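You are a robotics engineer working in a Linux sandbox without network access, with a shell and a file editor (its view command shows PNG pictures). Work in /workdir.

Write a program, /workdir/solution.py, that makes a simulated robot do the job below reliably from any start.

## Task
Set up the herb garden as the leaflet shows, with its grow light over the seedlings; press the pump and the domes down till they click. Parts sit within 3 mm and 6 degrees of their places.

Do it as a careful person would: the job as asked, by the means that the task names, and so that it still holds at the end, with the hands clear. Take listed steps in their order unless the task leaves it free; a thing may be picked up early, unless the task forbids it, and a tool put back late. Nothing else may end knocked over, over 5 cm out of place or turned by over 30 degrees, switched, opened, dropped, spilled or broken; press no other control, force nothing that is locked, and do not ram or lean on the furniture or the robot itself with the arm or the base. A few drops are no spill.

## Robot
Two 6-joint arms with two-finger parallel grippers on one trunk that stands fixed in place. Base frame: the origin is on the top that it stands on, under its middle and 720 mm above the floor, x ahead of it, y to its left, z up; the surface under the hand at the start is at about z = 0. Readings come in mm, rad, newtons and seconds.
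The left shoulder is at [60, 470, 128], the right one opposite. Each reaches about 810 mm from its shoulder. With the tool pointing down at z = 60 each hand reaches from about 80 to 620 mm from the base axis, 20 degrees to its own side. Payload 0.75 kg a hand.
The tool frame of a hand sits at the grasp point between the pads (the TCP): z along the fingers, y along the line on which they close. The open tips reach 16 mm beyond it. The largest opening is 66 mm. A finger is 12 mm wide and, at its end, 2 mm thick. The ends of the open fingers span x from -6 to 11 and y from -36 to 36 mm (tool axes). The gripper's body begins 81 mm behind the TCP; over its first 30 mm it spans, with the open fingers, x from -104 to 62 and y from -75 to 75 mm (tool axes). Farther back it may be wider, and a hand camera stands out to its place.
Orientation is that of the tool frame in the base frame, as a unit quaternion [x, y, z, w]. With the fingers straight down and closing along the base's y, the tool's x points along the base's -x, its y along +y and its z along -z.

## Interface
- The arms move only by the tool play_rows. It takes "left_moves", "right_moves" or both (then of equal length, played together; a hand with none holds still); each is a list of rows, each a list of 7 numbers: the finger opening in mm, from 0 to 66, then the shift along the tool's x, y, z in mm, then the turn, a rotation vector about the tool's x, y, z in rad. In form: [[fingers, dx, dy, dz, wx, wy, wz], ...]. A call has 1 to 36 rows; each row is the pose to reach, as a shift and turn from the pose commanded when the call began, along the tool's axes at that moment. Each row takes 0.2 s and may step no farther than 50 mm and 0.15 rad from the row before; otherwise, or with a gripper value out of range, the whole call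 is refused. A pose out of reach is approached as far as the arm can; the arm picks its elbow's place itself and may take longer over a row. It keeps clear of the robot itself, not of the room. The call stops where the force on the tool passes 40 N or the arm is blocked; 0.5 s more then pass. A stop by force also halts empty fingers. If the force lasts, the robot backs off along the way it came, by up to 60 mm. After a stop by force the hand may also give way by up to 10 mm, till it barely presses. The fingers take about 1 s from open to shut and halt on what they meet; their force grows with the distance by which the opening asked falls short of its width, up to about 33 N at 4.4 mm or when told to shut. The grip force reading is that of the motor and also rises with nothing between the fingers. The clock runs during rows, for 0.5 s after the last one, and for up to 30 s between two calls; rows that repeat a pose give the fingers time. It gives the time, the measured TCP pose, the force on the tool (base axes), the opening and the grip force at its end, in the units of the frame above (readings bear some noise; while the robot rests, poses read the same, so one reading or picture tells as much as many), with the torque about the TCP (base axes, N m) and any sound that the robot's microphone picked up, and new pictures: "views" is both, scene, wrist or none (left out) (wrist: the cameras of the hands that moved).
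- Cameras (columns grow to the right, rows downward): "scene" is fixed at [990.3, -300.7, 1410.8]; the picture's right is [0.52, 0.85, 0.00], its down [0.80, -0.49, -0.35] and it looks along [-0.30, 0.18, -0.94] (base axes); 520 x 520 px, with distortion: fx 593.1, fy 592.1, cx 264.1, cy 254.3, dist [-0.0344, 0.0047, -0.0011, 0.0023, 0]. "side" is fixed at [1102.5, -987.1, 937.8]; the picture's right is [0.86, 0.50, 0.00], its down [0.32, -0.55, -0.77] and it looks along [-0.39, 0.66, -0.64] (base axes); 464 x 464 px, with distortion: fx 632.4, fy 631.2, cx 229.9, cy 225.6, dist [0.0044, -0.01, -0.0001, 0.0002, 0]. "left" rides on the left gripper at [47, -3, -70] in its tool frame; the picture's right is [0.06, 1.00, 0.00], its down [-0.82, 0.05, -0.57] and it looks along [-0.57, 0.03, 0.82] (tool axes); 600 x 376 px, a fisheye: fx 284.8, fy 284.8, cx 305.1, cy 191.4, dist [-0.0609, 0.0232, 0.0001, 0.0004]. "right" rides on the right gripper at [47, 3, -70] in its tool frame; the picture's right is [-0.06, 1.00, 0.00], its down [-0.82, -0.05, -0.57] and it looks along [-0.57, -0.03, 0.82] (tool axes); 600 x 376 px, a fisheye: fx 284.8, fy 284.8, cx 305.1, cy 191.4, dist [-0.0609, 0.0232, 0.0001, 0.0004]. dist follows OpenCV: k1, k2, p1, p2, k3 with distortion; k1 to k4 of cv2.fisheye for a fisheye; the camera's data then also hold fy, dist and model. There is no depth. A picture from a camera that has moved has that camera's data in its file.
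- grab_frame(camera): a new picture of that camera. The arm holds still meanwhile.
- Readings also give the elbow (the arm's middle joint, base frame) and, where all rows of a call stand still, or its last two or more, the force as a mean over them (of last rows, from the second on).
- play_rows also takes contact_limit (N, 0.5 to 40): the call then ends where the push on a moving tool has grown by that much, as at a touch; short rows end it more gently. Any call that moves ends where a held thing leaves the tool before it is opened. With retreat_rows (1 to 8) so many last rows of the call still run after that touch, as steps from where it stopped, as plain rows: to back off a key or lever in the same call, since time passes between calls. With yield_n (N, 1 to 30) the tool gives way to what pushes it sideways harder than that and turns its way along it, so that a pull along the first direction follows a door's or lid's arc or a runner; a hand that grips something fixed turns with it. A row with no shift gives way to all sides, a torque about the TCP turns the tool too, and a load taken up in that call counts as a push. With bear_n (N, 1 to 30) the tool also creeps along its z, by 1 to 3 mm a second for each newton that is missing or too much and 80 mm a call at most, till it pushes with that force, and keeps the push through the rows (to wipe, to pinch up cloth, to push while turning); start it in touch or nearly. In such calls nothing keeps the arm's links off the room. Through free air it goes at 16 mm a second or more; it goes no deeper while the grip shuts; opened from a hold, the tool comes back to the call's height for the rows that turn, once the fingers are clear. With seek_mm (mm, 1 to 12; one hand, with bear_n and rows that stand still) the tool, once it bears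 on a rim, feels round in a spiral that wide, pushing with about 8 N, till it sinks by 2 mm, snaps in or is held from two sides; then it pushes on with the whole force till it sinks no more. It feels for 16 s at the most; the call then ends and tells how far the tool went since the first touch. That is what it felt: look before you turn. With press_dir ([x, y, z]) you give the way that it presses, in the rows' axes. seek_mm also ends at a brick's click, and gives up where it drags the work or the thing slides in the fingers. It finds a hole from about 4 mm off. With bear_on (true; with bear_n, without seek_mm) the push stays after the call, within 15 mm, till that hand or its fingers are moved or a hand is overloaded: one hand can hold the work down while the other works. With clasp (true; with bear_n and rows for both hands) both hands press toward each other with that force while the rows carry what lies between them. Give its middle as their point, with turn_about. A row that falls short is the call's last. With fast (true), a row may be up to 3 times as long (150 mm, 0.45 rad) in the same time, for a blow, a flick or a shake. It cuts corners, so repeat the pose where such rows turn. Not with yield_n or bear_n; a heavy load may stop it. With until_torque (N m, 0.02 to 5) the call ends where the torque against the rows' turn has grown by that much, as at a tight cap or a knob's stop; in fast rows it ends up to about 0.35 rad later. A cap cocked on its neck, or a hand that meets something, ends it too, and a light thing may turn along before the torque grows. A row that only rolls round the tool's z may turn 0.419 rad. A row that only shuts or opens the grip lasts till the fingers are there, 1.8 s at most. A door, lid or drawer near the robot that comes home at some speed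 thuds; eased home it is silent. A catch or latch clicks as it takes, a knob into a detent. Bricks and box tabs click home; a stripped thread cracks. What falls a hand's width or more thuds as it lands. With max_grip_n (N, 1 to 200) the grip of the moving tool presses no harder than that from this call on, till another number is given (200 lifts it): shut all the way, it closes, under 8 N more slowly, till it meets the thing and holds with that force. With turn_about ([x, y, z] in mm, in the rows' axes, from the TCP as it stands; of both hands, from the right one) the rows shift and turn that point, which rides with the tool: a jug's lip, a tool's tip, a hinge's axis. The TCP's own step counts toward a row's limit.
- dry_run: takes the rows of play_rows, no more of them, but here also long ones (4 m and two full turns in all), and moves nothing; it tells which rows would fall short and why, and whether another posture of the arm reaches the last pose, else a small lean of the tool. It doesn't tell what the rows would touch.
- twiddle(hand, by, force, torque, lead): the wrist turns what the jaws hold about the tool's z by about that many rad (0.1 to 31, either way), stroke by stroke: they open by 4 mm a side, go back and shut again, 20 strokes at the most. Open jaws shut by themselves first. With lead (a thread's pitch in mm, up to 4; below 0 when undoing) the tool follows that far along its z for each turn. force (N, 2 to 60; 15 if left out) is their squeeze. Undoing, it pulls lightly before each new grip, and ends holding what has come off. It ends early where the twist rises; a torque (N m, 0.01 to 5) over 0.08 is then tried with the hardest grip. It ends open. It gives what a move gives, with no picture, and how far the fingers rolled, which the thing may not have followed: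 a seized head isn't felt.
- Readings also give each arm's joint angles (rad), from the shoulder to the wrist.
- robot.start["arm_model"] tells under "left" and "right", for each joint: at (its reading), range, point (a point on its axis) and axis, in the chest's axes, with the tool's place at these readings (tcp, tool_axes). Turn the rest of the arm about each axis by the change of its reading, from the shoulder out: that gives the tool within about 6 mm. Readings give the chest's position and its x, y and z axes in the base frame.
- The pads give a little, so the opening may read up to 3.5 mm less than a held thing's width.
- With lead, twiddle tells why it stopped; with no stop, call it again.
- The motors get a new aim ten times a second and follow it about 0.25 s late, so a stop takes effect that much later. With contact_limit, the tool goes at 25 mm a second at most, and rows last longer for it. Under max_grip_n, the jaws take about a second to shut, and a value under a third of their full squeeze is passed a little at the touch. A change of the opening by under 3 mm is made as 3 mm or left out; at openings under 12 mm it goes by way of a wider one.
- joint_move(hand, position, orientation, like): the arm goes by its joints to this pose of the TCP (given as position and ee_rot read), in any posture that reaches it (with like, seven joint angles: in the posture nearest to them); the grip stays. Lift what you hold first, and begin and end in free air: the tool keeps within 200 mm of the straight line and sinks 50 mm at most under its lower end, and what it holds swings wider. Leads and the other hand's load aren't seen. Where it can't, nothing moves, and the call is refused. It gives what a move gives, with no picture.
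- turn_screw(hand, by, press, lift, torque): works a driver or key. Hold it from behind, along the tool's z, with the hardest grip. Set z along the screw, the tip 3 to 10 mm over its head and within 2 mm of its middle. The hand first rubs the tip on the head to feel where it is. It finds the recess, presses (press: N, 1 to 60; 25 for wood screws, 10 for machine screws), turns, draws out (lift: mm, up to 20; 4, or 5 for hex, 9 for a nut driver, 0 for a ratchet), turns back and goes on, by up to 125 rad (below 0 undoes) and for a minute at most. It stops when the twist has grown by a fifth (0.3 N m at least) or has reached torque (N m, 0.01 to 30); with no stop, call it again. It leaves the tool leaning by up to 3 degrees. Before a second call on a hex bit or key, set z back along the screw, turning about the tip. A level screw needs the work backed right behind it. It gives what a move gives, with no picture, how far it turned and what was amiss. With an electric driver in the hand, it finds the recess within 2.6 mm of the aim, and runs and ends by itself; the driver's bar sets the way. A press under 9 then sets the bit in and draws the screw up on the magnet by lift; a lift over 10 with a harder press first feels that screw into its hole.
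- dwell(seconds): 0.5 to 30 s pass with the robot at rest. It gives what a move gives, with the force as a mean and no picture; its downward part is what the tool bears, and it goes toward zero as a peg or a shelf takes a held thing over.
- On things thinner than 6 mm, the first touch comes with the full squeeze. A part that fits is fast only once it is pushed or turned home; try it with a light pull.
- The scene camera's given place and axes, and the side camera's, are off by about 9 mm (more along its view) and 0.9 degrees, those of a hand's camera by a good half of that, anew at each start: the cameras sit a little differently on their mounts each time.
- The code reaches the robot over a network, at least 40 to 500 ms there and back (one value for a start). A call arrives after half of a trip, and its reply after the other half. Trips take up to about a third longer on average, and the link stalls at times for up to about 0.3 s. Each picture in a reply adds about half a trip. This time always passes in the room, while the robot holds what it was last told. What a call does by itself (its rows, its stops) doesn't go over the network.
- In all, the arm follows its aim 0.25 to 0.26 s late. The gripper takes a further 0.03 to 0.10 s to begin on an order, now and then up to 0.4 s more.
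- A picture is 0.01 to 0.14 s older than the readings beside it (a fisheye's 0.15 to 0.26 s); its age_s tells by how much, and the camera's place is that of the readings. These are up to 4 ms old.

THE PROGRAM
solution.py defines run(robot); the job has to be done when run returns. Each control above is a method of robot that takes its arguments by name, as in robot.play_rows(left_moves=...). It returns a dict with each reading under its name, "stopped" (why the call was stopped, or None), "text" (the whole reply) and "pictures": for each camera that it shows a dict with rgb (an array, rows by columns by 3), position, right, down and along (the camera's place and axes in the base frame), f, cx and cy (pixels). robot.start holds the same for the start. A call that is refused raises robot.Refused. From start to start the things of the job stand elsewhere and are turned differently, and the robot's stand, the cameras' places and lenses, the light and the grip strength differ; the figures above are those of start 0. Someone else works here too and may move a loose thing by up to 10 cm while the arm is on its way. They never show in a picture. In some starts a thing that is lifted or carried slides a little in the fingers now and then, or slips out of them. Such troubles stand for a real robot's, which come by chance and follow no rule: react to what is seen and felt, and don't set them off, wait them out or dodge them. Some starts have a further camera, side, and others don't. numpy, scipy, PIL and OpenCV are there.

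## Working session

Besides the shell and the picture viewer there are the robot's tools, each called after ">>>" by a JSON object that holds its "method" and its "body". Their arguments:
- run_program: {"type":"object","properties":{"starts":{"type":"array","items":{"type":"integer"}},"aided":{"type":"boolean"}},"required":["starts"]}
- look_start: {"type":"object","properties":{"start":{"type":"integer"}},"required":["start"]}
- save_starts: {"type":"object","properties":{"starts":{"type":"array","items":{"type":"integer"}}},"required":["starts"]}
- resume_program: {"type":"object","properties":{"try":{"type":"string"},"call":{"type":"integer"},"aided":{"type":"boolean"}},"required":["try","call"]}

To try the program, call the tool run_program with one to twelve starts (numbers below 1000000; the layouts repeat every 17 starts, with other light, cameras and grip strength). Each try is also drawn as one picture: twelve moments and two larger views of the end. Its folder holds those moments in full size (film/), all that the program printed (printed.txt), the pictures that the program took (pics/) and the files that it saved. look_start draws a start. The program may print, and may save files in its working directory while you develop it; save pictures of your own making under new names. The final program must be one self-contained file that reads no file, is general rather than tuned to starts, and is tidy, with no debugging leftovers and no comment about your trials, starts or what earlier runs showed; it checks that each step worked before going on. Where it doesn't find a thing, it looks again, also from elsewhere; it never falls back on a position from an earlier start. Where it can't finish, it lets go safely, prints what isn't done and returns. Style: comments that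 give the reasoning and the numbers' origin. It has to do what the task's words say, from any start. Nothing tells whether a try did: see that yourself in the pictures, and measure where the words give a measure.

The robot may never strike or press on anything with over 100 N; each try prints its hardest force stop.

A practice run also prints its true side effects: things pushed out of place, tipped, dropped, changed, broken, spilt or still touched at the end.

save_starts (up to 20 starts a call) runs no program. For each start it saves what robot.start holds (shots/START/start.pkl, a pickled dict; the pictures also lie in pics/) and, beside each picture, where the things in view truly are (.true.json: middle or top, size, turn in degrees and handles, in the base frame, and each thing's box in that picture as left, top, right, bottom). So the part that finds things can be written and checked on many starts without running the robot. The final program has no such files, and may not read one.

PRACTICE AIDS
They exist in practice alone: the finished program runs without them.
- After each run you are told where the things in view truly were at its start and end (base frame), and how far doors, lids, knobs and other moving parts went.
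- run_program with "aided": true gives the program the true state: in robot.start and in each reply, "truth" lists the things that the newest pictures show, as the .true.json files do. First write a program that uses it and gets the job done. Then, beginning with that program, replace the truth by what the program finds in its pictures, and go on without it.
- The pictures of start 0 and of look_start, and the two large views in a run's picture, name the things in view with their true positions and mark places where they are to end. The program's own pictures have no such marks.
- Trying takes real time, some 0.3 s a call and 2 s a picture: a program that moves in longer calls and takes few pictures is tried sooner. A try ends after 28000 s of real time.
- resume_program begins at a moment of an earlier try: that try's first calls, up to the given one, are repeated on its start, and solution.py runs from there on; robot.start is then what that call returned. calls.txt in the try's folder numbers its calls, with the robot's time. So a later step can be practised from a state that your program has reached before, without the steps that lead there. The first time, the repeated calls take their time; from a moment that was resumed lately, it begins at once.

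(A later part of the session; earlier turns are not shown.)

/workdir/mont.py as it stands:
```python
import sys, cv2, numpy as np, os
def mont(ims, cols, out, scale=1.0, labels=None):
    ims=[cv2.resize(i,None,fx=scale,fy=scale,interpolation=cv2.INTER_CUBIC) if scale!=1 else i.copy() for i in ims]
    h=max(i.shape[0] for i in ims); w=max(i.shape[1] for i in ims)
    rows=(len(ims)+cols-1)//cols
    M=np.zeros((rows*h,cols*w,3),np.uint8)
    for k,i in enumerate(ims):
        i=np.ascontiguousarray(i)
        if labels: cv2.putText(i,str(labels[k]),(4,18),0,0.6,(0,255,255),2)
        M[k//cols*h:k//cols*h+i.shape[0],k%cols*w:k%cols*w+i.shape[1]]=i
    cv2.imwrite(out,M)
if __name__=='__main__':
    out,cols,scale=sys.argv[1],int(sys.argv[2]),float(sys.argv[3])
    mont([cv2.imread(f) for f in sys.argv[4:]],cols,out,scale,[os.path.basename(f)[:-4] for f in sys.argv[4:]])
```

View /workdir/view/a.png

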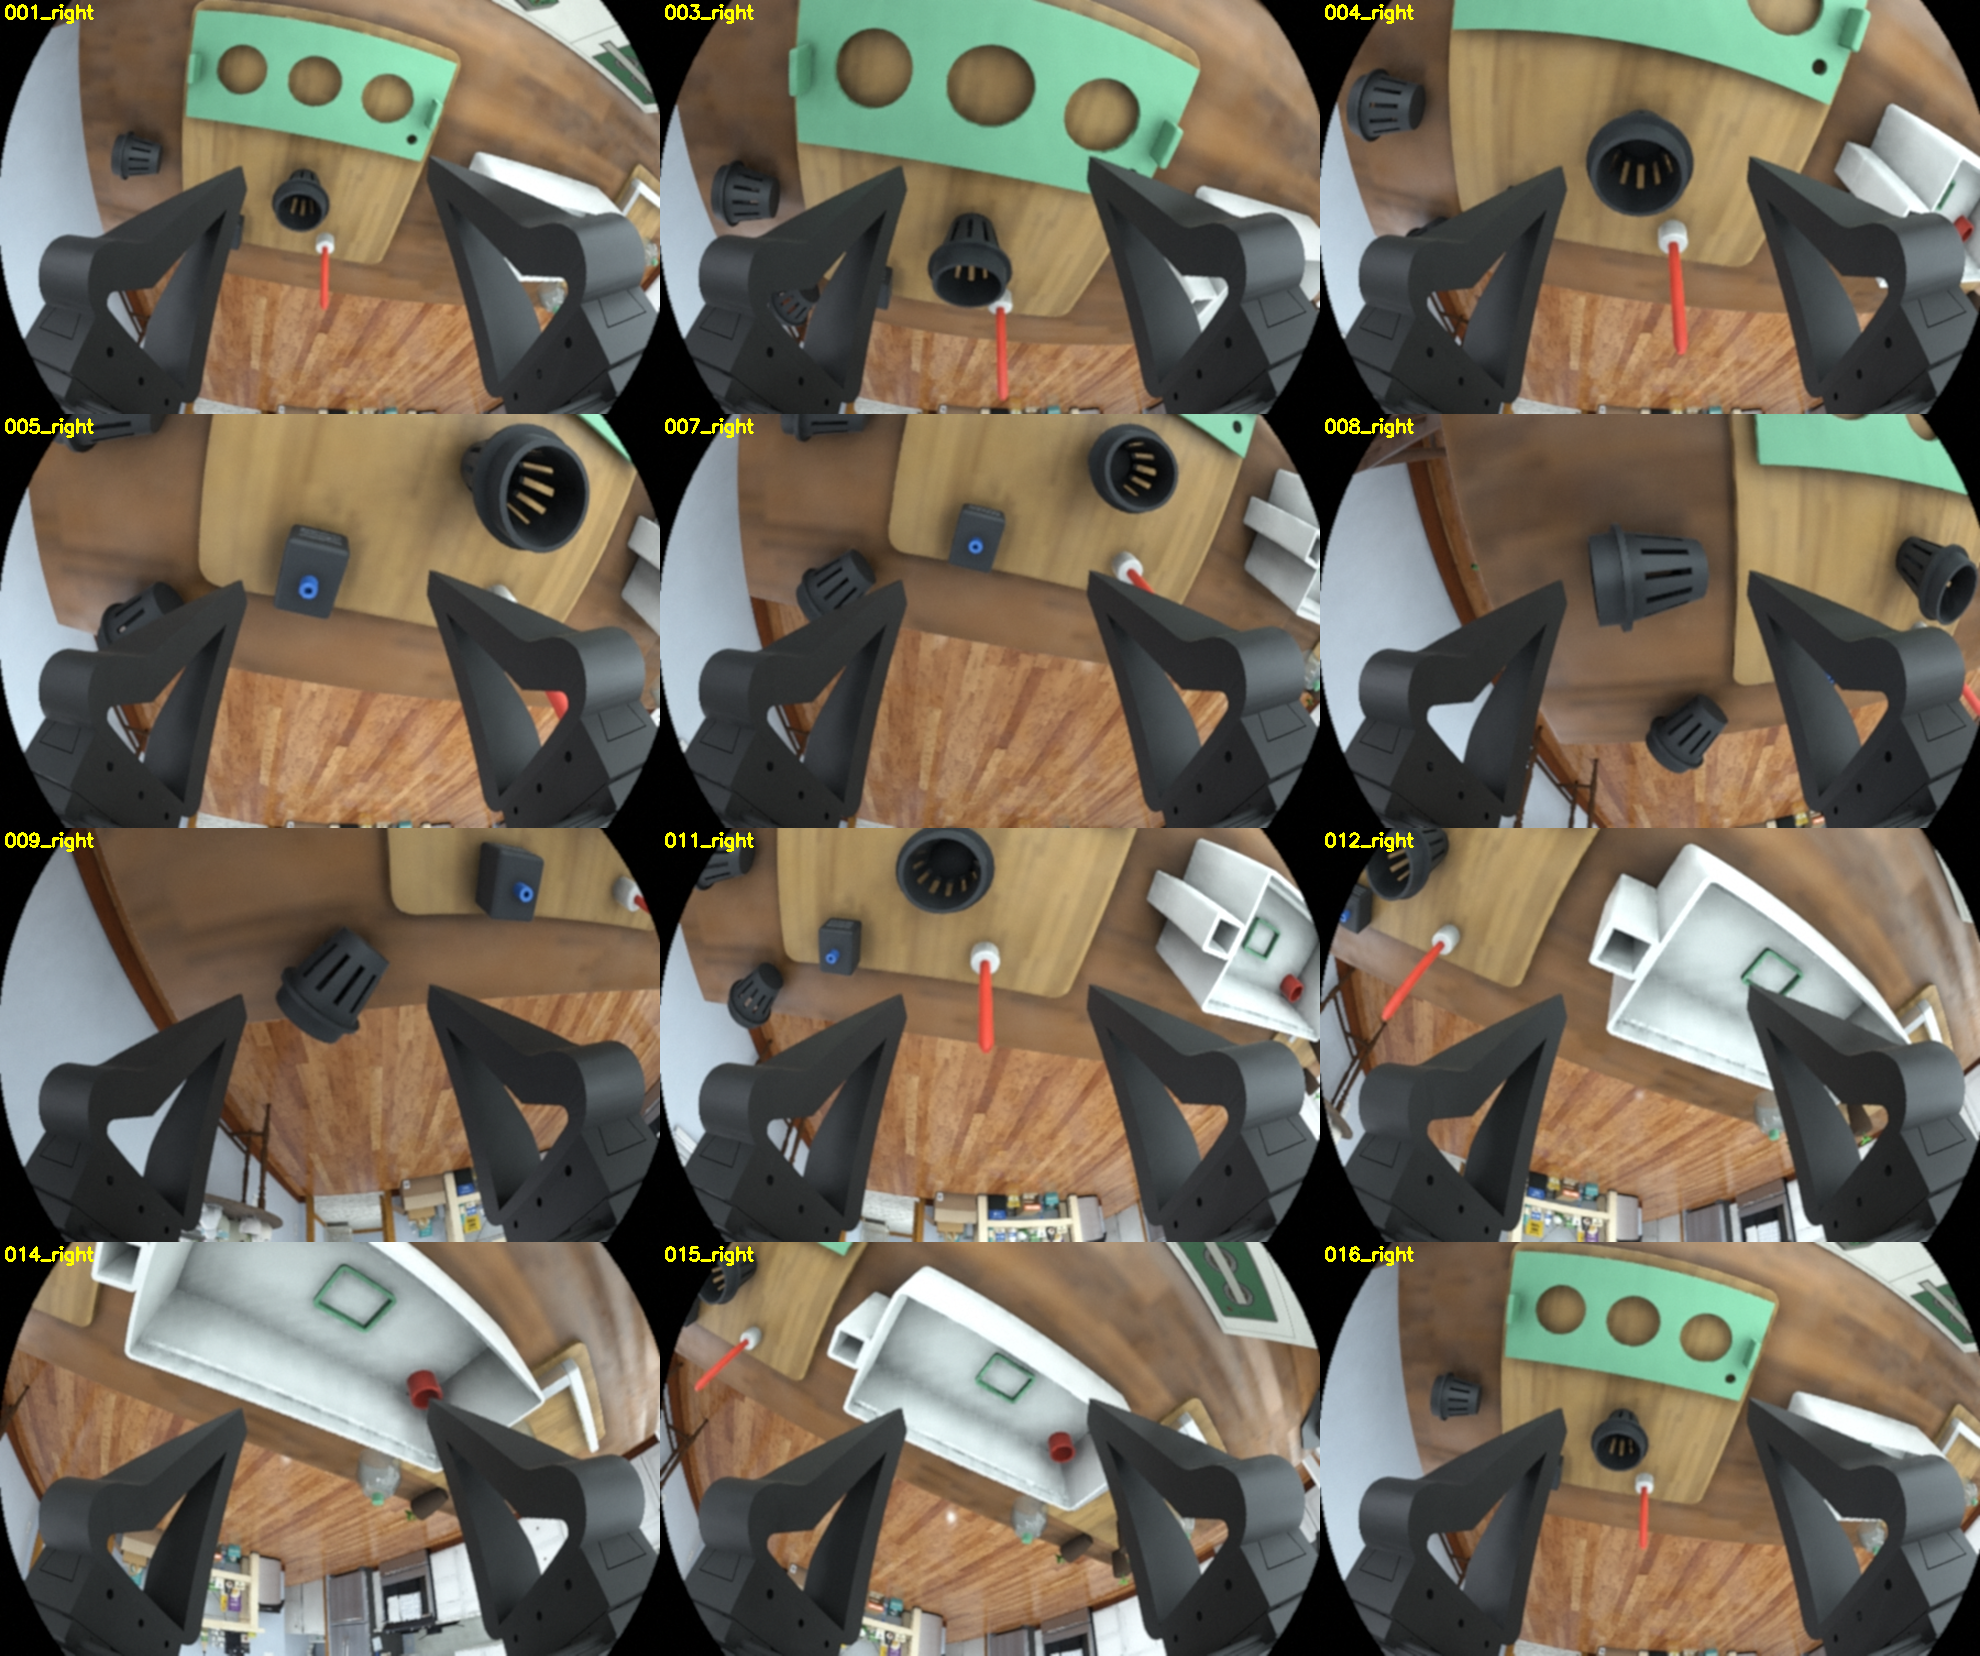

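View /workdir/view/b.png

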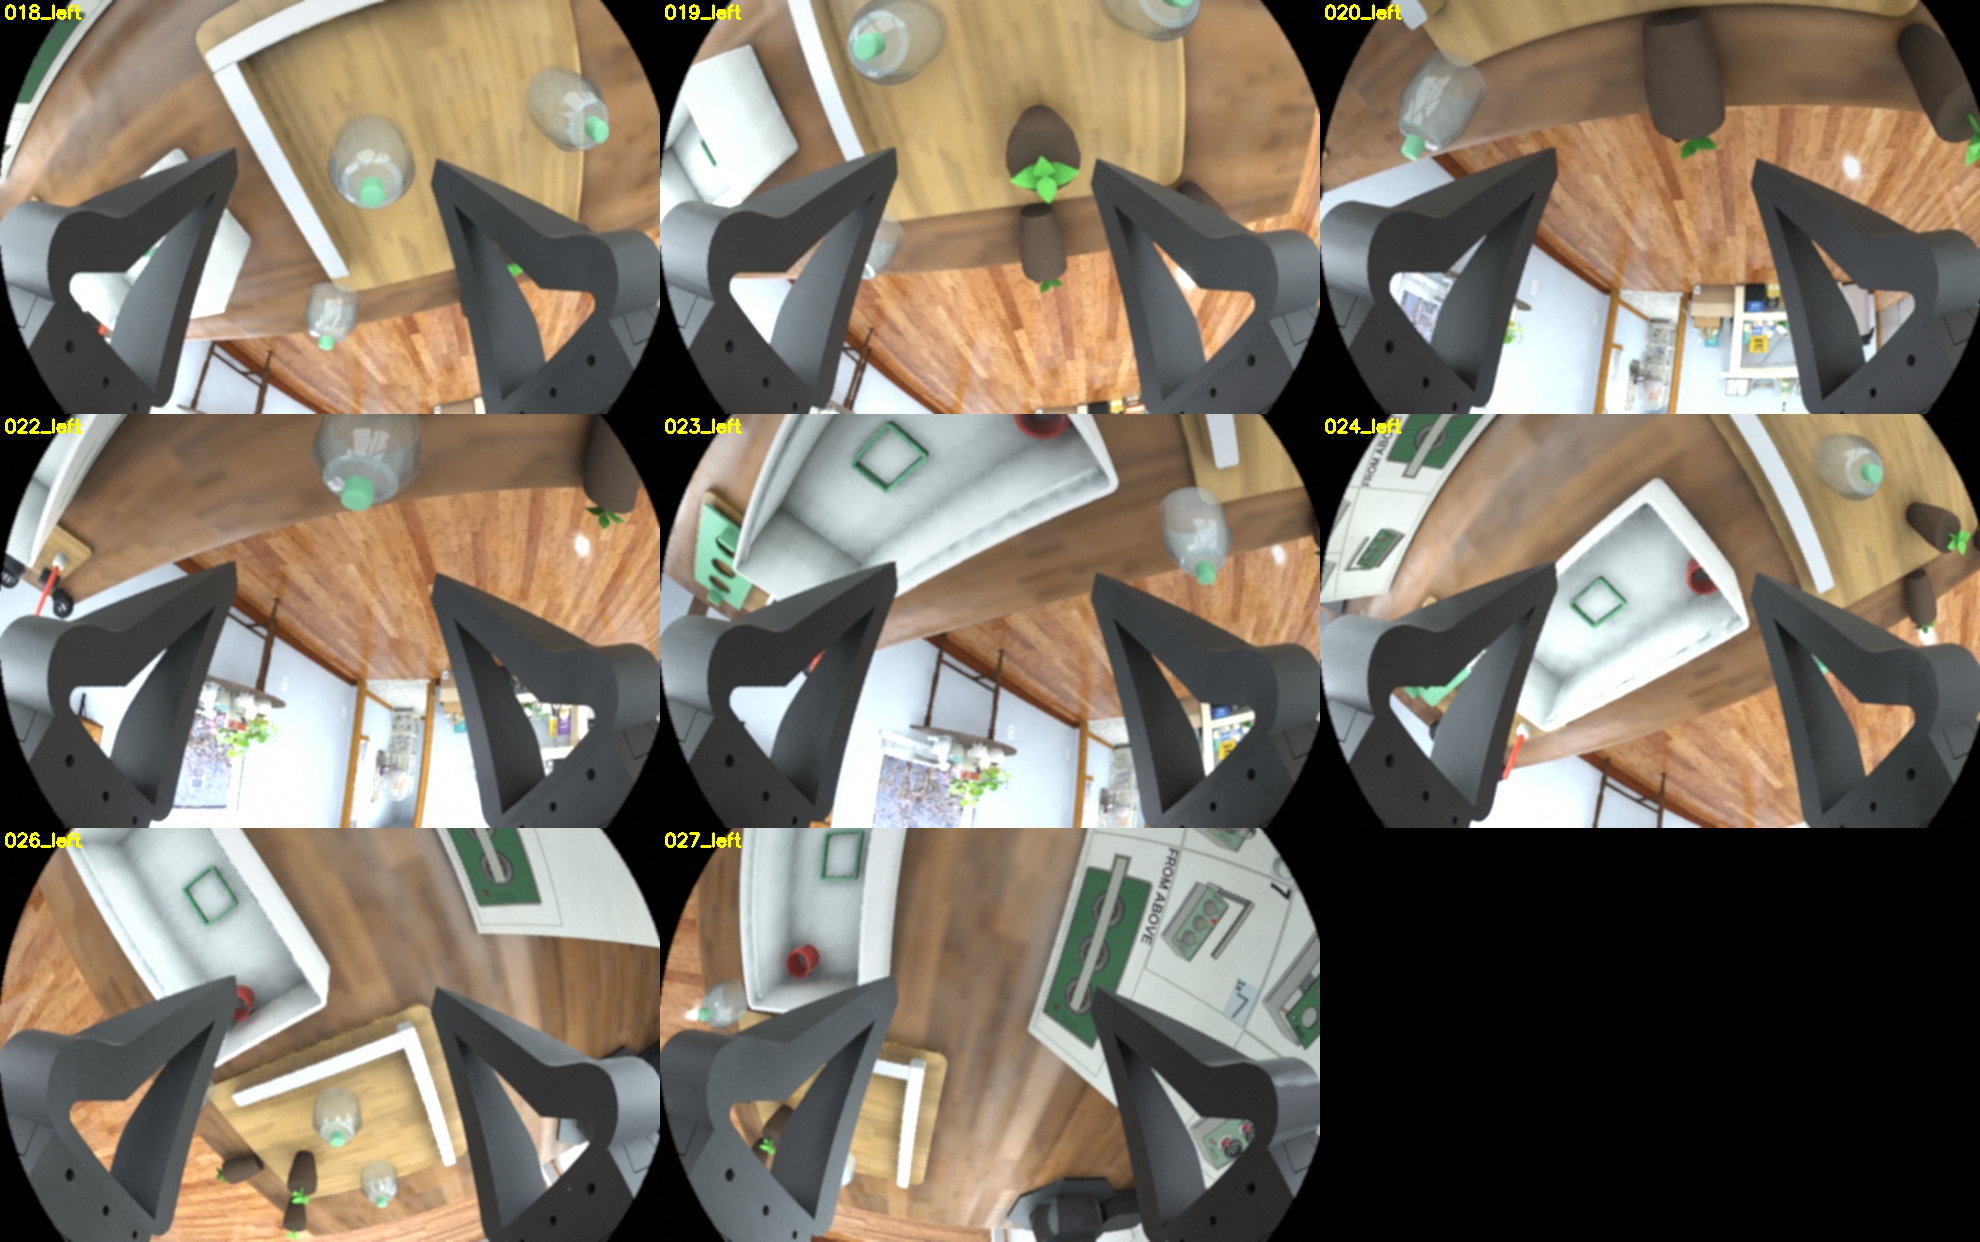

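```bash
cd /workdir; cat > kin.py <<'EOF'
import numpy as np
from scipy.spatial.transform import Rotation as Rot
def Rz(a):
    c,s=np.cos(a),np.sin(a); return np.array([[c,-s,0],[s,c,0],[0,0,1.]])
def Ry(a):
    c,s=np.cos(a),np.sin(a); return np.array([[c,0,s],[0,1.,0],[-s,0,c]])
def Rx(a):
    c,s=np.cos(a),np.sin(a); return np.array([[1.,0,0],[0,c,-s],[0,s,c]])
def lean(az,tilt,roll=0):
    return Rz(np.radians(az))@Ry(np.pi-np.radians(tilt))@Rz(np.radians(roll))
SH={'left':np.array([60,470,128.]),'right':np.array([60,-470,128.])}
UP=np.array([59.55,0,300.]); L1=np.linalg.norm(UP); A1=np.arctan2(UP[0],UP[2]); L2=300.; L3=200.
def canon(side,q):
    s=-1 if side=='left' else 1
    return np.array([s*q[0],q[1],q[3],s*q[4],q[5],s*q[6]])
def chain(side,t):
    R1=Rz(t[0]); R2=R1@Ry(t[1]); e=SH[side]+R2@UP; R3=R2@Ry(t[2]); w=e+R3[:,2]*L2
    R4=R3@Rz(t[3]); R5=R4@Ry(t[4]); R6=R5@Rz(t[5]); p=w+R6[:,2]*L3
    return p,R6,[SH[side],SH[side],e,e,w,w],[R1[:,2],R1[:,1],R1[:,1],R3[:,2],R4[:,1],R5[:,2]]
def fk(side,t):
    return chain(side,t)[:2]
def jac(side,t):
    p,R,o,a=chain(side,t)
    return np.array([np.r_[np.cross(ai,p-oi),ai] for oi,ai in zip(o,a)]).T
def ik(side,p,R,near=None):
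    w=np.array(p)-R[:,2]*L3-SH[side]; d=np.linalg.norm(w)
    if d>L1+L2: return None
    t0=np.arctan2(w[1],w[0]); r=np.hypot(w[0],w[1])
    bend=np.arccos(np.clip((d*d-L1*L1-L2*L2)/(2*L1*L2),-1,1))
    t1=np.arctan2(r,w[2])-np.arctan2(L2*np.sin(bend),L1+L2*np.cos(bend))-A1
    t2=bend+A1
    M=(Rz(t0)@Ry(t1+t2)).T@R
    t4=np.arccos(np.clip(M[2,2],-1,1)); t3=np.arctan2(M[1,2],M[0,2]); t5=np.arctan2(M[2,1],-M[2,0])
    a=np.array([t0,t1,t2,t3,t4,t5])
    if near is not None:
        wr=lambda x:(x+np.pi)%(2*np.pi)-np.pi
        b=np.array([t0,t1,t2,wr(t3+np.pi),-t4,wr(t5+np.pi)])
        if np.abs(b-near).sum()<np.abs(a-near).sum(): return b
    return a
EOF
cat > solution.py <<'EOF'
import pickle, os, time, sys
sys.path.insert(0,'/workdir')
from kin import *
LOG=[]
class Arm:
    def __init__(s,robot,side):
        s.r=robot; s.side=side
        s.p=np.array(robot.start[side+'_position']); s.R=Rot.from_quat(robot.start[side+'_ee_rot']).as_matrix(); s.w=66
        s.t=ik(side,s.p,s.R)
    def goj(s,t,w=None,views='wrist',hold=2,**kw):
        if w is not None: s.w=w
        t=np.array(t)
        for n in range(1,34):
            P=[fk(s.side,s.t+(t-s.t)*k/n) for k in range(n+1)]
            if all(np.linalg.norm(a[0]-b[0])<35 and Rot.from_matrix(a[1].T@b[1]).magnitude()<0.14 for a,b in zip(P,P[1:])): break
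        rows=[[s.w,*(s.R.T@(p-s.p)),*Rot.from_matrix(s.R.T@R).as_rotvec()] for p,R in P[1:]]
        rows+=rows[-1:]*hold
        out=s.r.play_rows(**{s.side+'_moves':[[float(v) for v in r] for r in rows]},views=views,**kw)
        s.p,s.R=P[-1]; dt=t-s.t; s.t=t
        m=canon(s.side,out[s.side+'_joint angles'])
        print(s.side,np.round(s.p),'dq',np.round(np.degrees(dt)),'err',np.round(np.degrees(m-t),2),out['stopped'],out['time_s'])
        LOG.append(dict(side=s.side,cmd=t,out=out))
        return out
    def go(s,p,R,**kw): return s.goj(ik(s.side,p,R),**kw)

def run(robot):
    t0=time.time(); print('wall',t0)
    rng=np.random.default_rng(int(abs(robot.start['left_position'][0])*10))
    L=Arm(robot,'left'); R=Arm(robot,'right')
    LOG.append(dict(side=None,out=robot.start))
    tank=np.array([t['centre'] for t in robot.start['truth'] if 'tank' in t['name']][0])
    R.go([380,-470,280],lean(0,0),views='none'); L.go([380,470,280],lean(0,0),views='both')
    for A,sg in ((L,1),(R,-1)):
        n=0
        while n<32:
            p=np.array([rng.uniform(370,560),tank[1]+sg*rng.uniform(-30,330),rng.uniform(190,290)])
            az=np.degrees(np.arctan2(*(p-SH[A.side])[1::-1]))
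            Rm=lean(az+rng.uniform(-35,35),rng.uniform(-5,45),rng.uniform(-150,150) if rng.random()<.5 else rng.uniform(-40,40))
            t=ik(A.side,p,Rm)
            if t is None or t[2]<0.55 or abs(t[5])>2.8 or abs(t[3])>1.2: continue
            cam=p+Rm@[47,0,-70]; v=Rm.T@(tank-cam); v/=np.linalg.norm(v)
            if v@[-.25,0,.97]<0.82: continue
            if np.abs(t-A.t).max()>2.5: continue
            if min(fk(A.side,A.t+(t-A.t)*k/10)[0][2] for k in range(11))<180: continue
            A.goj(t); n+=1
            if n%4==0:
                A.goj(t+np.sign(rng.normal(size=6))*np.radians([3,3,3,5,5,5])*[1,-1,1,1,1,1]*0.7); 
        if sg==1:
            lf=np.array([t['centre'] for t in robot.start['truth'] if 'leaflet' in t['name']][0])
            A.goj(ik('left',[380,100,280],lean(-50,0,70)),views='none')
            for dy,z in((60,240),(-40,240),(90,170),(-30,170)):
                t=ik('left',[lf[0]+150,lf[1]+dy,z],lean(-65,15,115))
                if t is not None: A.goj(t)
            A.goj(ik('left',[380,100,280],lean(-50,0,70)),views='none')
        A.go([380,470*sg,280],lean(0,0),views='none')
    print('wall',time.time(),time.time()-t0)
    pickle.dump(LOG,open('log.pkl','wb'))
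EOF
```

```text
(no output)
```

>>> {"method": "run_program", "body": {"starts": [7,3,13,9], "aided": true}}

```text
start 7: the program ran to its end; ended at 215 s after 90 calls; force stops 0; side effects: none; picture: runs/003_start7/film.png
truly, at the start (base frame, mm): herb garden tank middle [472.0, 88.0, 43.0], turned 99.0 degrees; level float middle [569.0, -202.0, 61.0], turned 90.0 degrees; garden deck middle [320.0, -321.0, 23.0], turned 40.0 degrees; net pot middle [556.0, -363.0, 36.0], turned 108.0 degrees; basil seedling middle [547.0, 338.0, 46.0], turned 88.0 degrees; net pot middle [497.0, -252.0, 36.0], turned 90.0 degrees; basil seedling middle [650.0, 408.0, 19.0], turned -82.0 degrees; net pot middle [519.0, -132.0, 36.0], turned 163.0 degrees; basil seedling middle [615.0, 489.0, 46.0], turned 124.0 degrees; grow light middle [462.0, 390.0, 17.0], turned 88.0 degrees; water pump middle [563.0, -251.0, 24.0], turned -48.0 degrees; seedling dome middle [467.0, 342.0, 39.0], turned 88.0 degrees; seedling dome middle [424.0, 417.0, 39.0], turned 88.0 degrees; seedling dome middle [633.0, 293.0, 35.0], turned 70.0 degrees; herb garden leaflet middle [166.0, 136.0, 133.0], turned 92.0 degrees; seedling board middle [473.0, 390.0, 4.0], turned 88.0 degrees
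truly, at the end (base frame, mm): herb garden tank middle [472.0, 88.0, 43.0], turned 99.0 degrees; level float middle [569.0, -202.0, 61.0], turned 90.0 degrees; garden deck middle [320.0, -321.0, 23.0], turned 40.0 degrees; net pot middle [556.0, -363.0, 36.0], turned 108.0 degrees; basil seedling middle [547.0, 338.0, 46.0], turned 88.0 degrees; net pot middle [497.0, -252.0, 36.0], turned 90.0 degrees; basil seedling middle [650.0, 408.0, 19.0], turned -82.0 degrees; net pot middle [519.0, -132.0, 36.0], turned 163.0 degrees; basil seedling middle [615.0, 489.0, 46.0], turned 124.0 degrees; grow light middle [462.0, 390.0, 17.0], turned 88.0 degrees; water pump middle [563.0, -251.0, 24.0], turned -48.0 degrees; seedling dome middle [467.0, 342.0, 39.0], turned 88.0 degrees; seedling dome middle [424.0, 417.0, 39.0], turned 88.0 degrees; seedling dome middle [633.0, 293.0, 35.0], turned 70.0 degrees; seedling board middle [473.0, 390.0, 4.0], turned 88.0 degrees; deck board middle [461.0, -252.0, 8.0], turned 90.0 degrees
57] None 158.6
right [ 480. -242.  292.] dq [-2. -2. -2. -4. -3. -3.] err [ 0.72  1.6   0.11 -0.99  0.09  0.63] None 160.0
right [ 423. -133.  215.] dq [ 21.  -2.  20. -20. -25. 140.] err [ 0.32  2.01 -0.4  -1.31  0.58  0.46] None 164.0
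right [ 371. -163.  257.] dq [ -2.   8. -26.  13.  46. -51.] err [ 0.73 -0.07  0.73 -1.22 -0.37  0.36] None 166.6
right [427. -21. 280.] dq [ 12.  17. -26. -17. -15.  51.] err [ 0.42  0.35  0.79 -0.84  0.1  -0.01] None 169.0
right [427. -82. 275.] dq [ -12.  -15.   24.   22.  -11. -139.] err [ 0.81  2.35 -0.38 -1.71  0.22  0.8 ] None 173.4
right [412. -53. 248.] dq [ 2.  2.  2.  3. -3.  3.] err [ 0.31  0.25 -0.3  -1.31  0.11 -0.12] None 174.8
right [ 372. -102.  281.] dq [  1. -12.  11.  -3.   2.  -2.] err [ 0.49  1.94 -0.26 -1.25 -0.06  0.63] None 176.3
right [421. -58. 285.] dq [ -3.  20. -31.   5.  15.  93.] err [ 0.7   0.58 -0.2  -1.4   0.43 -0.04] None 179.7
right [382.  11. 266.] dq [  15.    2.    3.  -22.  -10. -111.] err [ 0.34  0.61 -0.31 -0.79  0.44  0.39] None 184.1
right [381.  54. 195.] dq [-2.  9. -3. 15. -4. 16.] err [ 0.55  0.41  0.52 -1.65  0.36  0.22] None 185.9
right [399.  20. 198.] dq [-2. -2.  2. -3.  3. -3.] err [ 0.47  2.45 -0.15 -1.01 -0.44  0.62] None 187.3
right [408. -81. 230.] dq [ -0. -25.  40. -25. -25. 140.] err [ 0.5   2.17 -0.22 -1.04  0.46  0.23] None 191.7
right [398.  -7. 241.] dq [  4.  22. -40.   9.  31. -90.] err [ 0.34  0.18  1.21 -1.42 -0.54  0.55] None 194.9
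right [ 425. -166.  268.] dq [-21.  -8.   3.  20.  22.  51.] err [ 0.58  2.31 -0.59 -0.97  0.02 -0.08] None 197.9
right [425. -67. 208.] dq [ 14.   3.  10. -17. -26.  16.] err [ 0.33  0.13  0.27 -0.97 -0.1  -0.04] None 199.7
right [412. -30. 203.] dq [ 2.  2. -2.  4. -3.  3.] err [ 0.35  0.49  0.42 -1.44  0.59  0.24] None 201.1
right [ 450. -208.  284.] dq [-21. -16.   7.  10.  13. -42.] err [ 0.87  2.09 -0.68 -1.32  0.09  0.75] None 203.4
right [ 383. -131.  238.] dq [10.  1.  7.  5. -5. 31.] err [ 0.44  1.36  0.03 -1.27  0.1   0.23] None 205.2
right [469. -84. 264.] dq [ -5.   7. -10.   7. -16. -63.] err [ 0.47  0.14  0.65 -1.12  0.16  0.32] None 207.8
right [ 399. -205.  270.] dq [ -4. -13.  12.  -6.  22.  67.] err [ 0.67  1.63 -0.16 -1.01 -0.27  0.22] None 210.8
right [ 404. -236.  240.] dq [-2.  2.  2. -3.  3.  4.] err [ 0.71 -0.36  0.2  -0.83 -0.56  0.22] None 212.2
right [ 380. -470.  280.] dq [-34. -16.  11.  -1.   8. -12.] err [ 0.52  1.11 -0.38 -0.17 -0.25  0.4 ] None 214.8
wall 1798742610.7115552 175.61038732528687

start 3: the simulator could not run this start; take another

start 13: the program ran to its end; ended at 249 s after 90 calls; force stops 0; side effects: none; picture: runs/003_start13/film.png
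truly, at the start (base frame, mm): herb garden tank middle [497.0, 36.0, 43.0], turned 93.0 degrees; level float middle [602.0, -220.0, 61.0], turned 93.0 degrees; garden deck middle [375.0, -331.0, 23.0], turned -49.0 degrees; net pot middle [582.0, -458.0, 23.0], turned -9.0 degrees; basil seedling middle [660.0, 318.0, 19.0], turned 71.0 degrees; net pot middle [620.0, -149.0, 36.0], turned -30.0 degrees; basil seedling middle [550.0, 362.0, 46.0], turned 90.0 degrees; net pot middle [544.0, -210.0, 36.0], turned -163.0 degrees; basil seedling middle [631.0, 216.0, 38.0], turned -149.0 degrees; grow light middle [464.0, 339.0, 17.0], turned 90.0 degrees; water pump middle [577.0, -312.0, 24.0], turned 117.0 degrees; seedling dome middle [470.0, 292.0, 39.0], turned 90.0 degrees; seedling dome middle [425.0, 366.0, 39.0], turned 90.0 degrees; seedling dome middle [470.0, 440.0, 39.0], turned 90.0 degrees; herb garden leaflet middle [170.0, 94.0, 133.0], turned 94.0 degrees; seedling board middle [475.0, 340.0, 4.0], turned 90.0 degrees
truly, at the end (base frame, mm): herb garden tank middle [497.0, 36.0, 43.0], turned 93.0 degrees; level float middle [602.0, -220.0, 61.0], turned 93.0 degrees; garden deck middle [375.0, -331.0, 23.0], turned -49.0 degrees; net pot middle [582.0, -458.0, 23.0], turned -9.0 degrees; basil seedling middle [660.0, 318.0, 19.0], turned 71.0 degrees; net pot middle [620.0, -149.0, 36.0], turned -30.0 degrees; basil seedling middle [550.0, 362.0, 46.0], turned 90.0 degrees; net pot middle [544.0, -210.0, 36.0], turned -163.0 degrees; basil seedling middle [631.0, 216.0, 38.0], turned -149.0 degrees; grow light middle [464.0, 339.0, 17.0], turned 90.0 degrees; water pump middle [577.0, -312.0, 24.0], turned 117.0 degrees; seedling dome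 middle [470.0, 292.0, 39.0], turned 90.0 degrees; seedling dome middle [425.0, 366.0, 39.0], turned 90.0 degrees; seedling dome middle [470.0, 440.0, 39.0], turned 90.0 degrees; seedling board middle [475.0, 340.0, 4.0], turned 90.0 degrees; deck board middle [497.0, -275.0, 8.0], turned 93.0 degrees
ht [ 409. -140.  285.] dq [-2.  2. -2. -4. -3.  3.] err [ 0.01 -1.22  0.98  0.61  0.21 -0.48] None 193.5
right [ 439. -124.  271.] dq [   1.   29.  -48.   -6.   51. -117.] err [-0.23 -0.62  0.26  0.45 -0.01 -0.  ] None 197.9
right [383. -65. 263.] dq [ 9.  5. -8.  0.  6.  4.] err [-0.14 -1.01  0.61  0.17 -0.23 -0.11] None 199.8
right [ 484. -151.  218.] dq [-15.   1.   7.   2.  -7. 108.] err [ 0.01 -0.7   0.24  0.5  -0.02 -0.5 ] None 204.2
right [389. -39. 284.] dq [ 19. -19.  25.  -9. -34.  30.] err [-0.18  1.08  0.14  0.19  0.09 -0.24] None 206.4
right [419. -49. 258.] dq [-2.  2.  2. -4. -3. -3.] err [ 0.14 -0.9   0.11  0.2   0.09 -0.07] None 208.1
right [ 535. -137.  262.] dq [-22.   8. -13.  25.   7. -98.] err [-0.19 -0.81  0.88  0.58 -0.43  0.05] None 211.1
right [ 559. -139.  193.] dq [  1.   0.  15.  -3. -22.  16.] err [-0.39 -0.96  0.75  1.05 -0.3  -1.1 ] None 213.0
right [ 425. -237.  214.] dq [ -1. -31.  35.  -2.  -1.  -9.] err [-0.45  0.78  0.11  1.27 -0.08 -1.15] None 215.4
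right [472. -96. 230.] dq [  8.  36. -58.   2.  40. 103.] err [-0.26 -0.79  0.79  0.19 -0.36 -0.24] None 219.2
right [447. -74. 222.] dq [ 2.  2. -2.  4.  3. -3.] err [-0.24 -0.48  0.2  -0.04 -0.14  0.4 ] None 220.7
right [444. -92. 253.] dq [ -2. -18.  29.   7. -29. -35.] err [ 0.01  1.33 -0.19 -0.05  0.3   0.26] None 222.9
right [ 472. -179.  209.] dq [  -3.   -0.    3.  -22.    7. -116.] err [-0.08  1.03  0.32  0.78 -0.29  0.09] None 227.3
right [379. -99. 223.] dq [ 13.   7. -16.   2.  24. 134.] err [-0.32 -0.75  0.63  0.3  -0.43 -0.17] None 231.8
right [ 385. -259.  235.] dq [-16. -20.  24.  -1.  -3. -26.] err [-0.28  0.77  0.11  0.56 -0.14 -0.2 ] None 234.0
right [ 377. -233.  211.] dq [ 2.  2.  2.  3. -3. -3.] err [-0.61 -0.81 -0.22  0.5  -0.08 -0.54] None 235.6
right [397. -11. 204.] dq [ 23.  25. -31. -15. -10.  49.] err [-0.3  -0.98  0.63  0.37  0.47 -0.4 ] None 238.2
right [ 417. -165.  222.] dq [-19. -19.  23.  16.  -0. -51.] err [-0.21  0.85  0.19  0.36 -0.02 -0.18] None 240.5
right [ 531. -254.  252.] dq [-20.  -0.   1.  16. -16. -22.] err [-0.42  1.42 -0.21  1.14  0.58 -0.9 ] None 242.7
right [ 407. -246.  286.] dq [ 19. -19.  14. -33.   6.  41.] err [-0.36  0.69  0.04  0.59 -0.38 -0.12] None 244.9
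right [ 420. -227.  295.] dq [ 2.  2. -2. -3. -3.  3.] err [-0.39 -1.01  0.77  0.6   0.2  -0.19] None 246.3
right [ 380. -470.  280.] dq [-40.   2.  -8.  15.  44.  -0.] err [-0.92 -0.44  0.54  0.92 -0.31 -0.92] None 249.4
wall 1798742634.9264207 199.47322154045105

start 9: the program ran to its end; ended at 221 s after 90 calls; force stops 0; side effects: none; picture: runs/003_start9/film.png
truly, at the start (base frame, mm): herb garden tank middle [462.0, -26.0, 43.0], turned 86.0 degrees; level float middle [561.0, -299.0, 61.0], turned 86.0 degrees; garden deck middle [375.0, -337.0, 26.0], turned 86.0 degrees; net pot middle [623.0, -191.0, 23.0], turned 131.0 degrees; basil seedling middle [564.0, 156.0, 38.0], turned 104.0 degrees; net pot middle [490.0, -395.0, 36.0], turned 71.0 degrees; basil seedling middle [654.0, 303.0, 19.0], turned -82.0 degrees; net pot middle [488.0, -216.0, 36.0], turned -176.0 degrees; basil seedling middle [597.0, 410.0, 46.0], turned -166.0 degrees; grow light middle [462.0, 322.0, 17.0], turned 94.0 degrees; water pump middle [550.0, -475.0, 24.0], turned -21.0 degrees; seedling dome middle [472.0, 275.0, 39.0], turned 94.0 degrees; seedling dome middle [421.0, 346.0, 39.0], turned 94.0 degrees; seedling dome middle [460.0, 423.0, 39.0], turned 94.0 degrees; herb garden leaflet middle [173.0, 10.0, 133.0], turned 91.0 degrees; seedling board middle [473.0, 324.0, 4.0], turned 94.0 degrees
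truly, at the end (base frame, mm): herb garden tank middle [462.0, -26.0, 43.0], turned 86.0 degrees; level float middle [561.0, -299.0, 61.0], turned 86.0 degrees; garden deck middle [375.0, -337.0, 26.0], turned 86.0 degrees; net pot middle [623.0, -191.0, 23.0], turned 131.0 degrees; basil seedling middle [564.0, 156.0, 38.0], turned 104.0 degrees; net pot middle [490.0, -395.0, 36.0], turned 71.0 degrees; basil seedling middle [654.0, 303.0, 19.0], turned -82.0 degrees; net pot middle [488.0, -216.0, 36.0], turned -176.0 degrees; basil seedling middle [597.0, 410.0, 46.0], turned -166.0 degrees; grow light middle [462.0, 322.0, 17.0], turned 94.0 degrees; water pump middle [550.0, -475.0, 24.0], turned -21.0 degrees; seedling dome middle [472.0, 275.0, 39.0], turned 94.0 degrees; seedling dome middle [421.0, 346.0, 39.0], turned 94.0 degrees; seedling dome middle [460.0, 423.0, 39.0], turned 94.0 degrees; deck board middle [450.0, -342.0, 8.0], turned 86.0 degrees; seedling board middle [473.0, 324.0, 4.0], turned 94.0 degrees
ght [ 434. -229.  244.] dq [-2. -2.  2.  4.  3. -3.] err [-0.16  0.8   0.09  0.71 -0.35 -0.23] None 172.2
right [466. -50. 212.] dq [ 10.  30. -38.   9.   6.  29.] err [-0.28 -0.22 -0.31  0.29  0.27 -0.53] None 174.4
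right [ 458. -160.  279.] dq [ -3. -24.  27. -15. -10.  16.] err [-0.17  0.92  0.51  0.83 -0.17 -0.81] None 176.3
right [ 457. -220.  283.] dq [ -7.   2.  -7.   4.  17. -26.] err [-0.42 -0.98  0.81  0.86 -0.31 -0.25] None 178.0
right [ 391. -160.  247.] dq [  5. -17.  35.  16. -40. -28.] err [-0.59  0.68 -0.09  0.86  0.37 -0.7 ] None 180.3
right [ 406. -161.  289.] dq [-2. -2. -2.  4. -3.  3.] err [-0.44  0.89  0.35  1.26  0.49 -0.93] None 181.8
right [379. -97. 271.] dq [ 14.  29. -47. -19.  53.  51.] err [-0.5  -1.26  1.15  0.5  -0.52 -0.53] None 184.3
right [433. -55. 212.] dq [ -3.  15. -13.   3.  -3. -60.] err [ 0.04 -0.9   0.43  0.11  0.1   0.  ] None 186.9
right [ 518. -234.  243.] dq [-30. -26.  42.  29. -33. -77.] err [-0.15  1.57 -0.33  0.68  0.43 -0.01] None 189.4
right [ 444. -273.  249.] dq [  7. -16.  16. -23.  -1.  12.] err [-0.9   0.93 -0.06  1.26  0.25 -1.11] None 191.1
right [ 475. -287.  255.] dq [-2.  2. -2. -3. -3. -3.] err [-0.41 -1.    0.72  1.27  0.43 -0.71] None 192.4
right [ 460. -231.  244.] dq [  4.  11. -16.   8.  20.  81.] err [-0.62 -0.88  0.57  0.76 -0.06 -0.59] None 195.7
right [462.  -7. 261.] dq [ 23.  29. -45. -12.   5. -85.] err [-0.1  -0.3  -0.37  0.04  0.53  0.12] None 199.6
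right [ 515. -193.  231.] dq [-27. -22.  44.  31. -20. -13.] err [-0.02  1.35  0.3   0.52 -0.07 -0.22] None 201.8
right [389. -20. 282.] dq [ 28.  14. -36. -17.  28.  94.] err [-0.42 -1.24  1.05  0.48 -0.17 -0.32] None 204.8
right [360.  -4. 272.] dq [ 2.  2. -2.  3.  3.  4.] err [-0.17 -1.5   1.38 -0.05 -0.17 -0.44] None 206.0
right [ 506. -242.  226.] dq [-35. -19.  42.  14. -26. -90.] err [-0.49  1.72 -0.6   0.92  1.   -0.59] None 208.9
right [ 398. -132.  279.] dq [ 33. -13.  11. -46. -15.  20.] err [-0.43  0.78 -0.19  0.6   0.28 -0.44] None 211.2
right [ 418. -246.  266.] dq [-26.  -3.   1.  37.  15.  42.] err [-0.37  0.87  0.06  0.94  0.08 -0.65] None 214.7
right [ 391. -255.  284.] dq [ -1.  -1.  -4.   2.  12. -24.] err [-0.48  0.99  0.22  0.82  0.31 -0.45] None 216.6
right [ 382. -285.  277.] dq [-2. -2.  2. -4.  3. -3.] err [-0.5   0.86 -0.56  0.82  0.31 -0.44] None 217.9
right [ 380. -470.  280.] dq [-23.   2.  -6. -14.  20.  43.] err [-0.97 -0.84  0.94  1.2  -0.31 -1.32] None 220.8
wall 1798742615.8341098 181.8373658657074
```

```bash
cd /workdir; ls runs; cat runs/003_start3/printed.txt 2>/dev/null | tail -3; grep wall runs/003_*/printed.txt; python3 -c "
import pickle,cv2,numpy as np
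from mont import mont
ims=[]
for s in (7,13,9):
    L=pickle.load(open(f'runs/003_start{s}/log.pkl','rb'))
    l=[e for e in L if e['side']=='left' and 'left' in e['out']['pictures']]
    ims+=[cv2.rotate(e['out']['pictures']['left']['rgb'][:,:,::-1],cv2.ROTATE_180) for e in l[-4:-2]]
mont(ims,2,'view/a.png',1.7)
"
```

```text
002_start0
003_start13
003_start3
003_start7
003_start9
left [373. 319. 235.] dq [-8. -8.  3. 31. 29.  1.] err [ 0.34  0.91 -0.09 -0.41 -0.3   0.06] None 59.4
left [490.  73. 193.] dq [ -21.   35.  -36.   10.  -19. -128.] err [ 0.15 -0.2   0.56 -0.18  0.38  0.25] None 63.4
left [485.  92. 152.] dq [ 2.  2.  2. -3.  3.  3.] err [-0.17 -0.18 -0.57 -0.   -0.03 -0.28] None 65.1
runs/003_start13/printed.txt:wall 1798742435.4531994
runs/003_start13/printed.txt:wall 1798742634.9264207 199.47322154045105
runs/003_start3/printed.txt:wall 1798742434.226979
runs/003_start7/printed.txt:wall 1798742435.1011682
runs/003_start7/printed.txt:wall 1798742610.7115552 175.61038732528687
runs/003_start9/printed.txt:wall 1798742433.9967442
runs/003_start9/printed.txt:wall 1798742615.8341098 181.8373658657074
```

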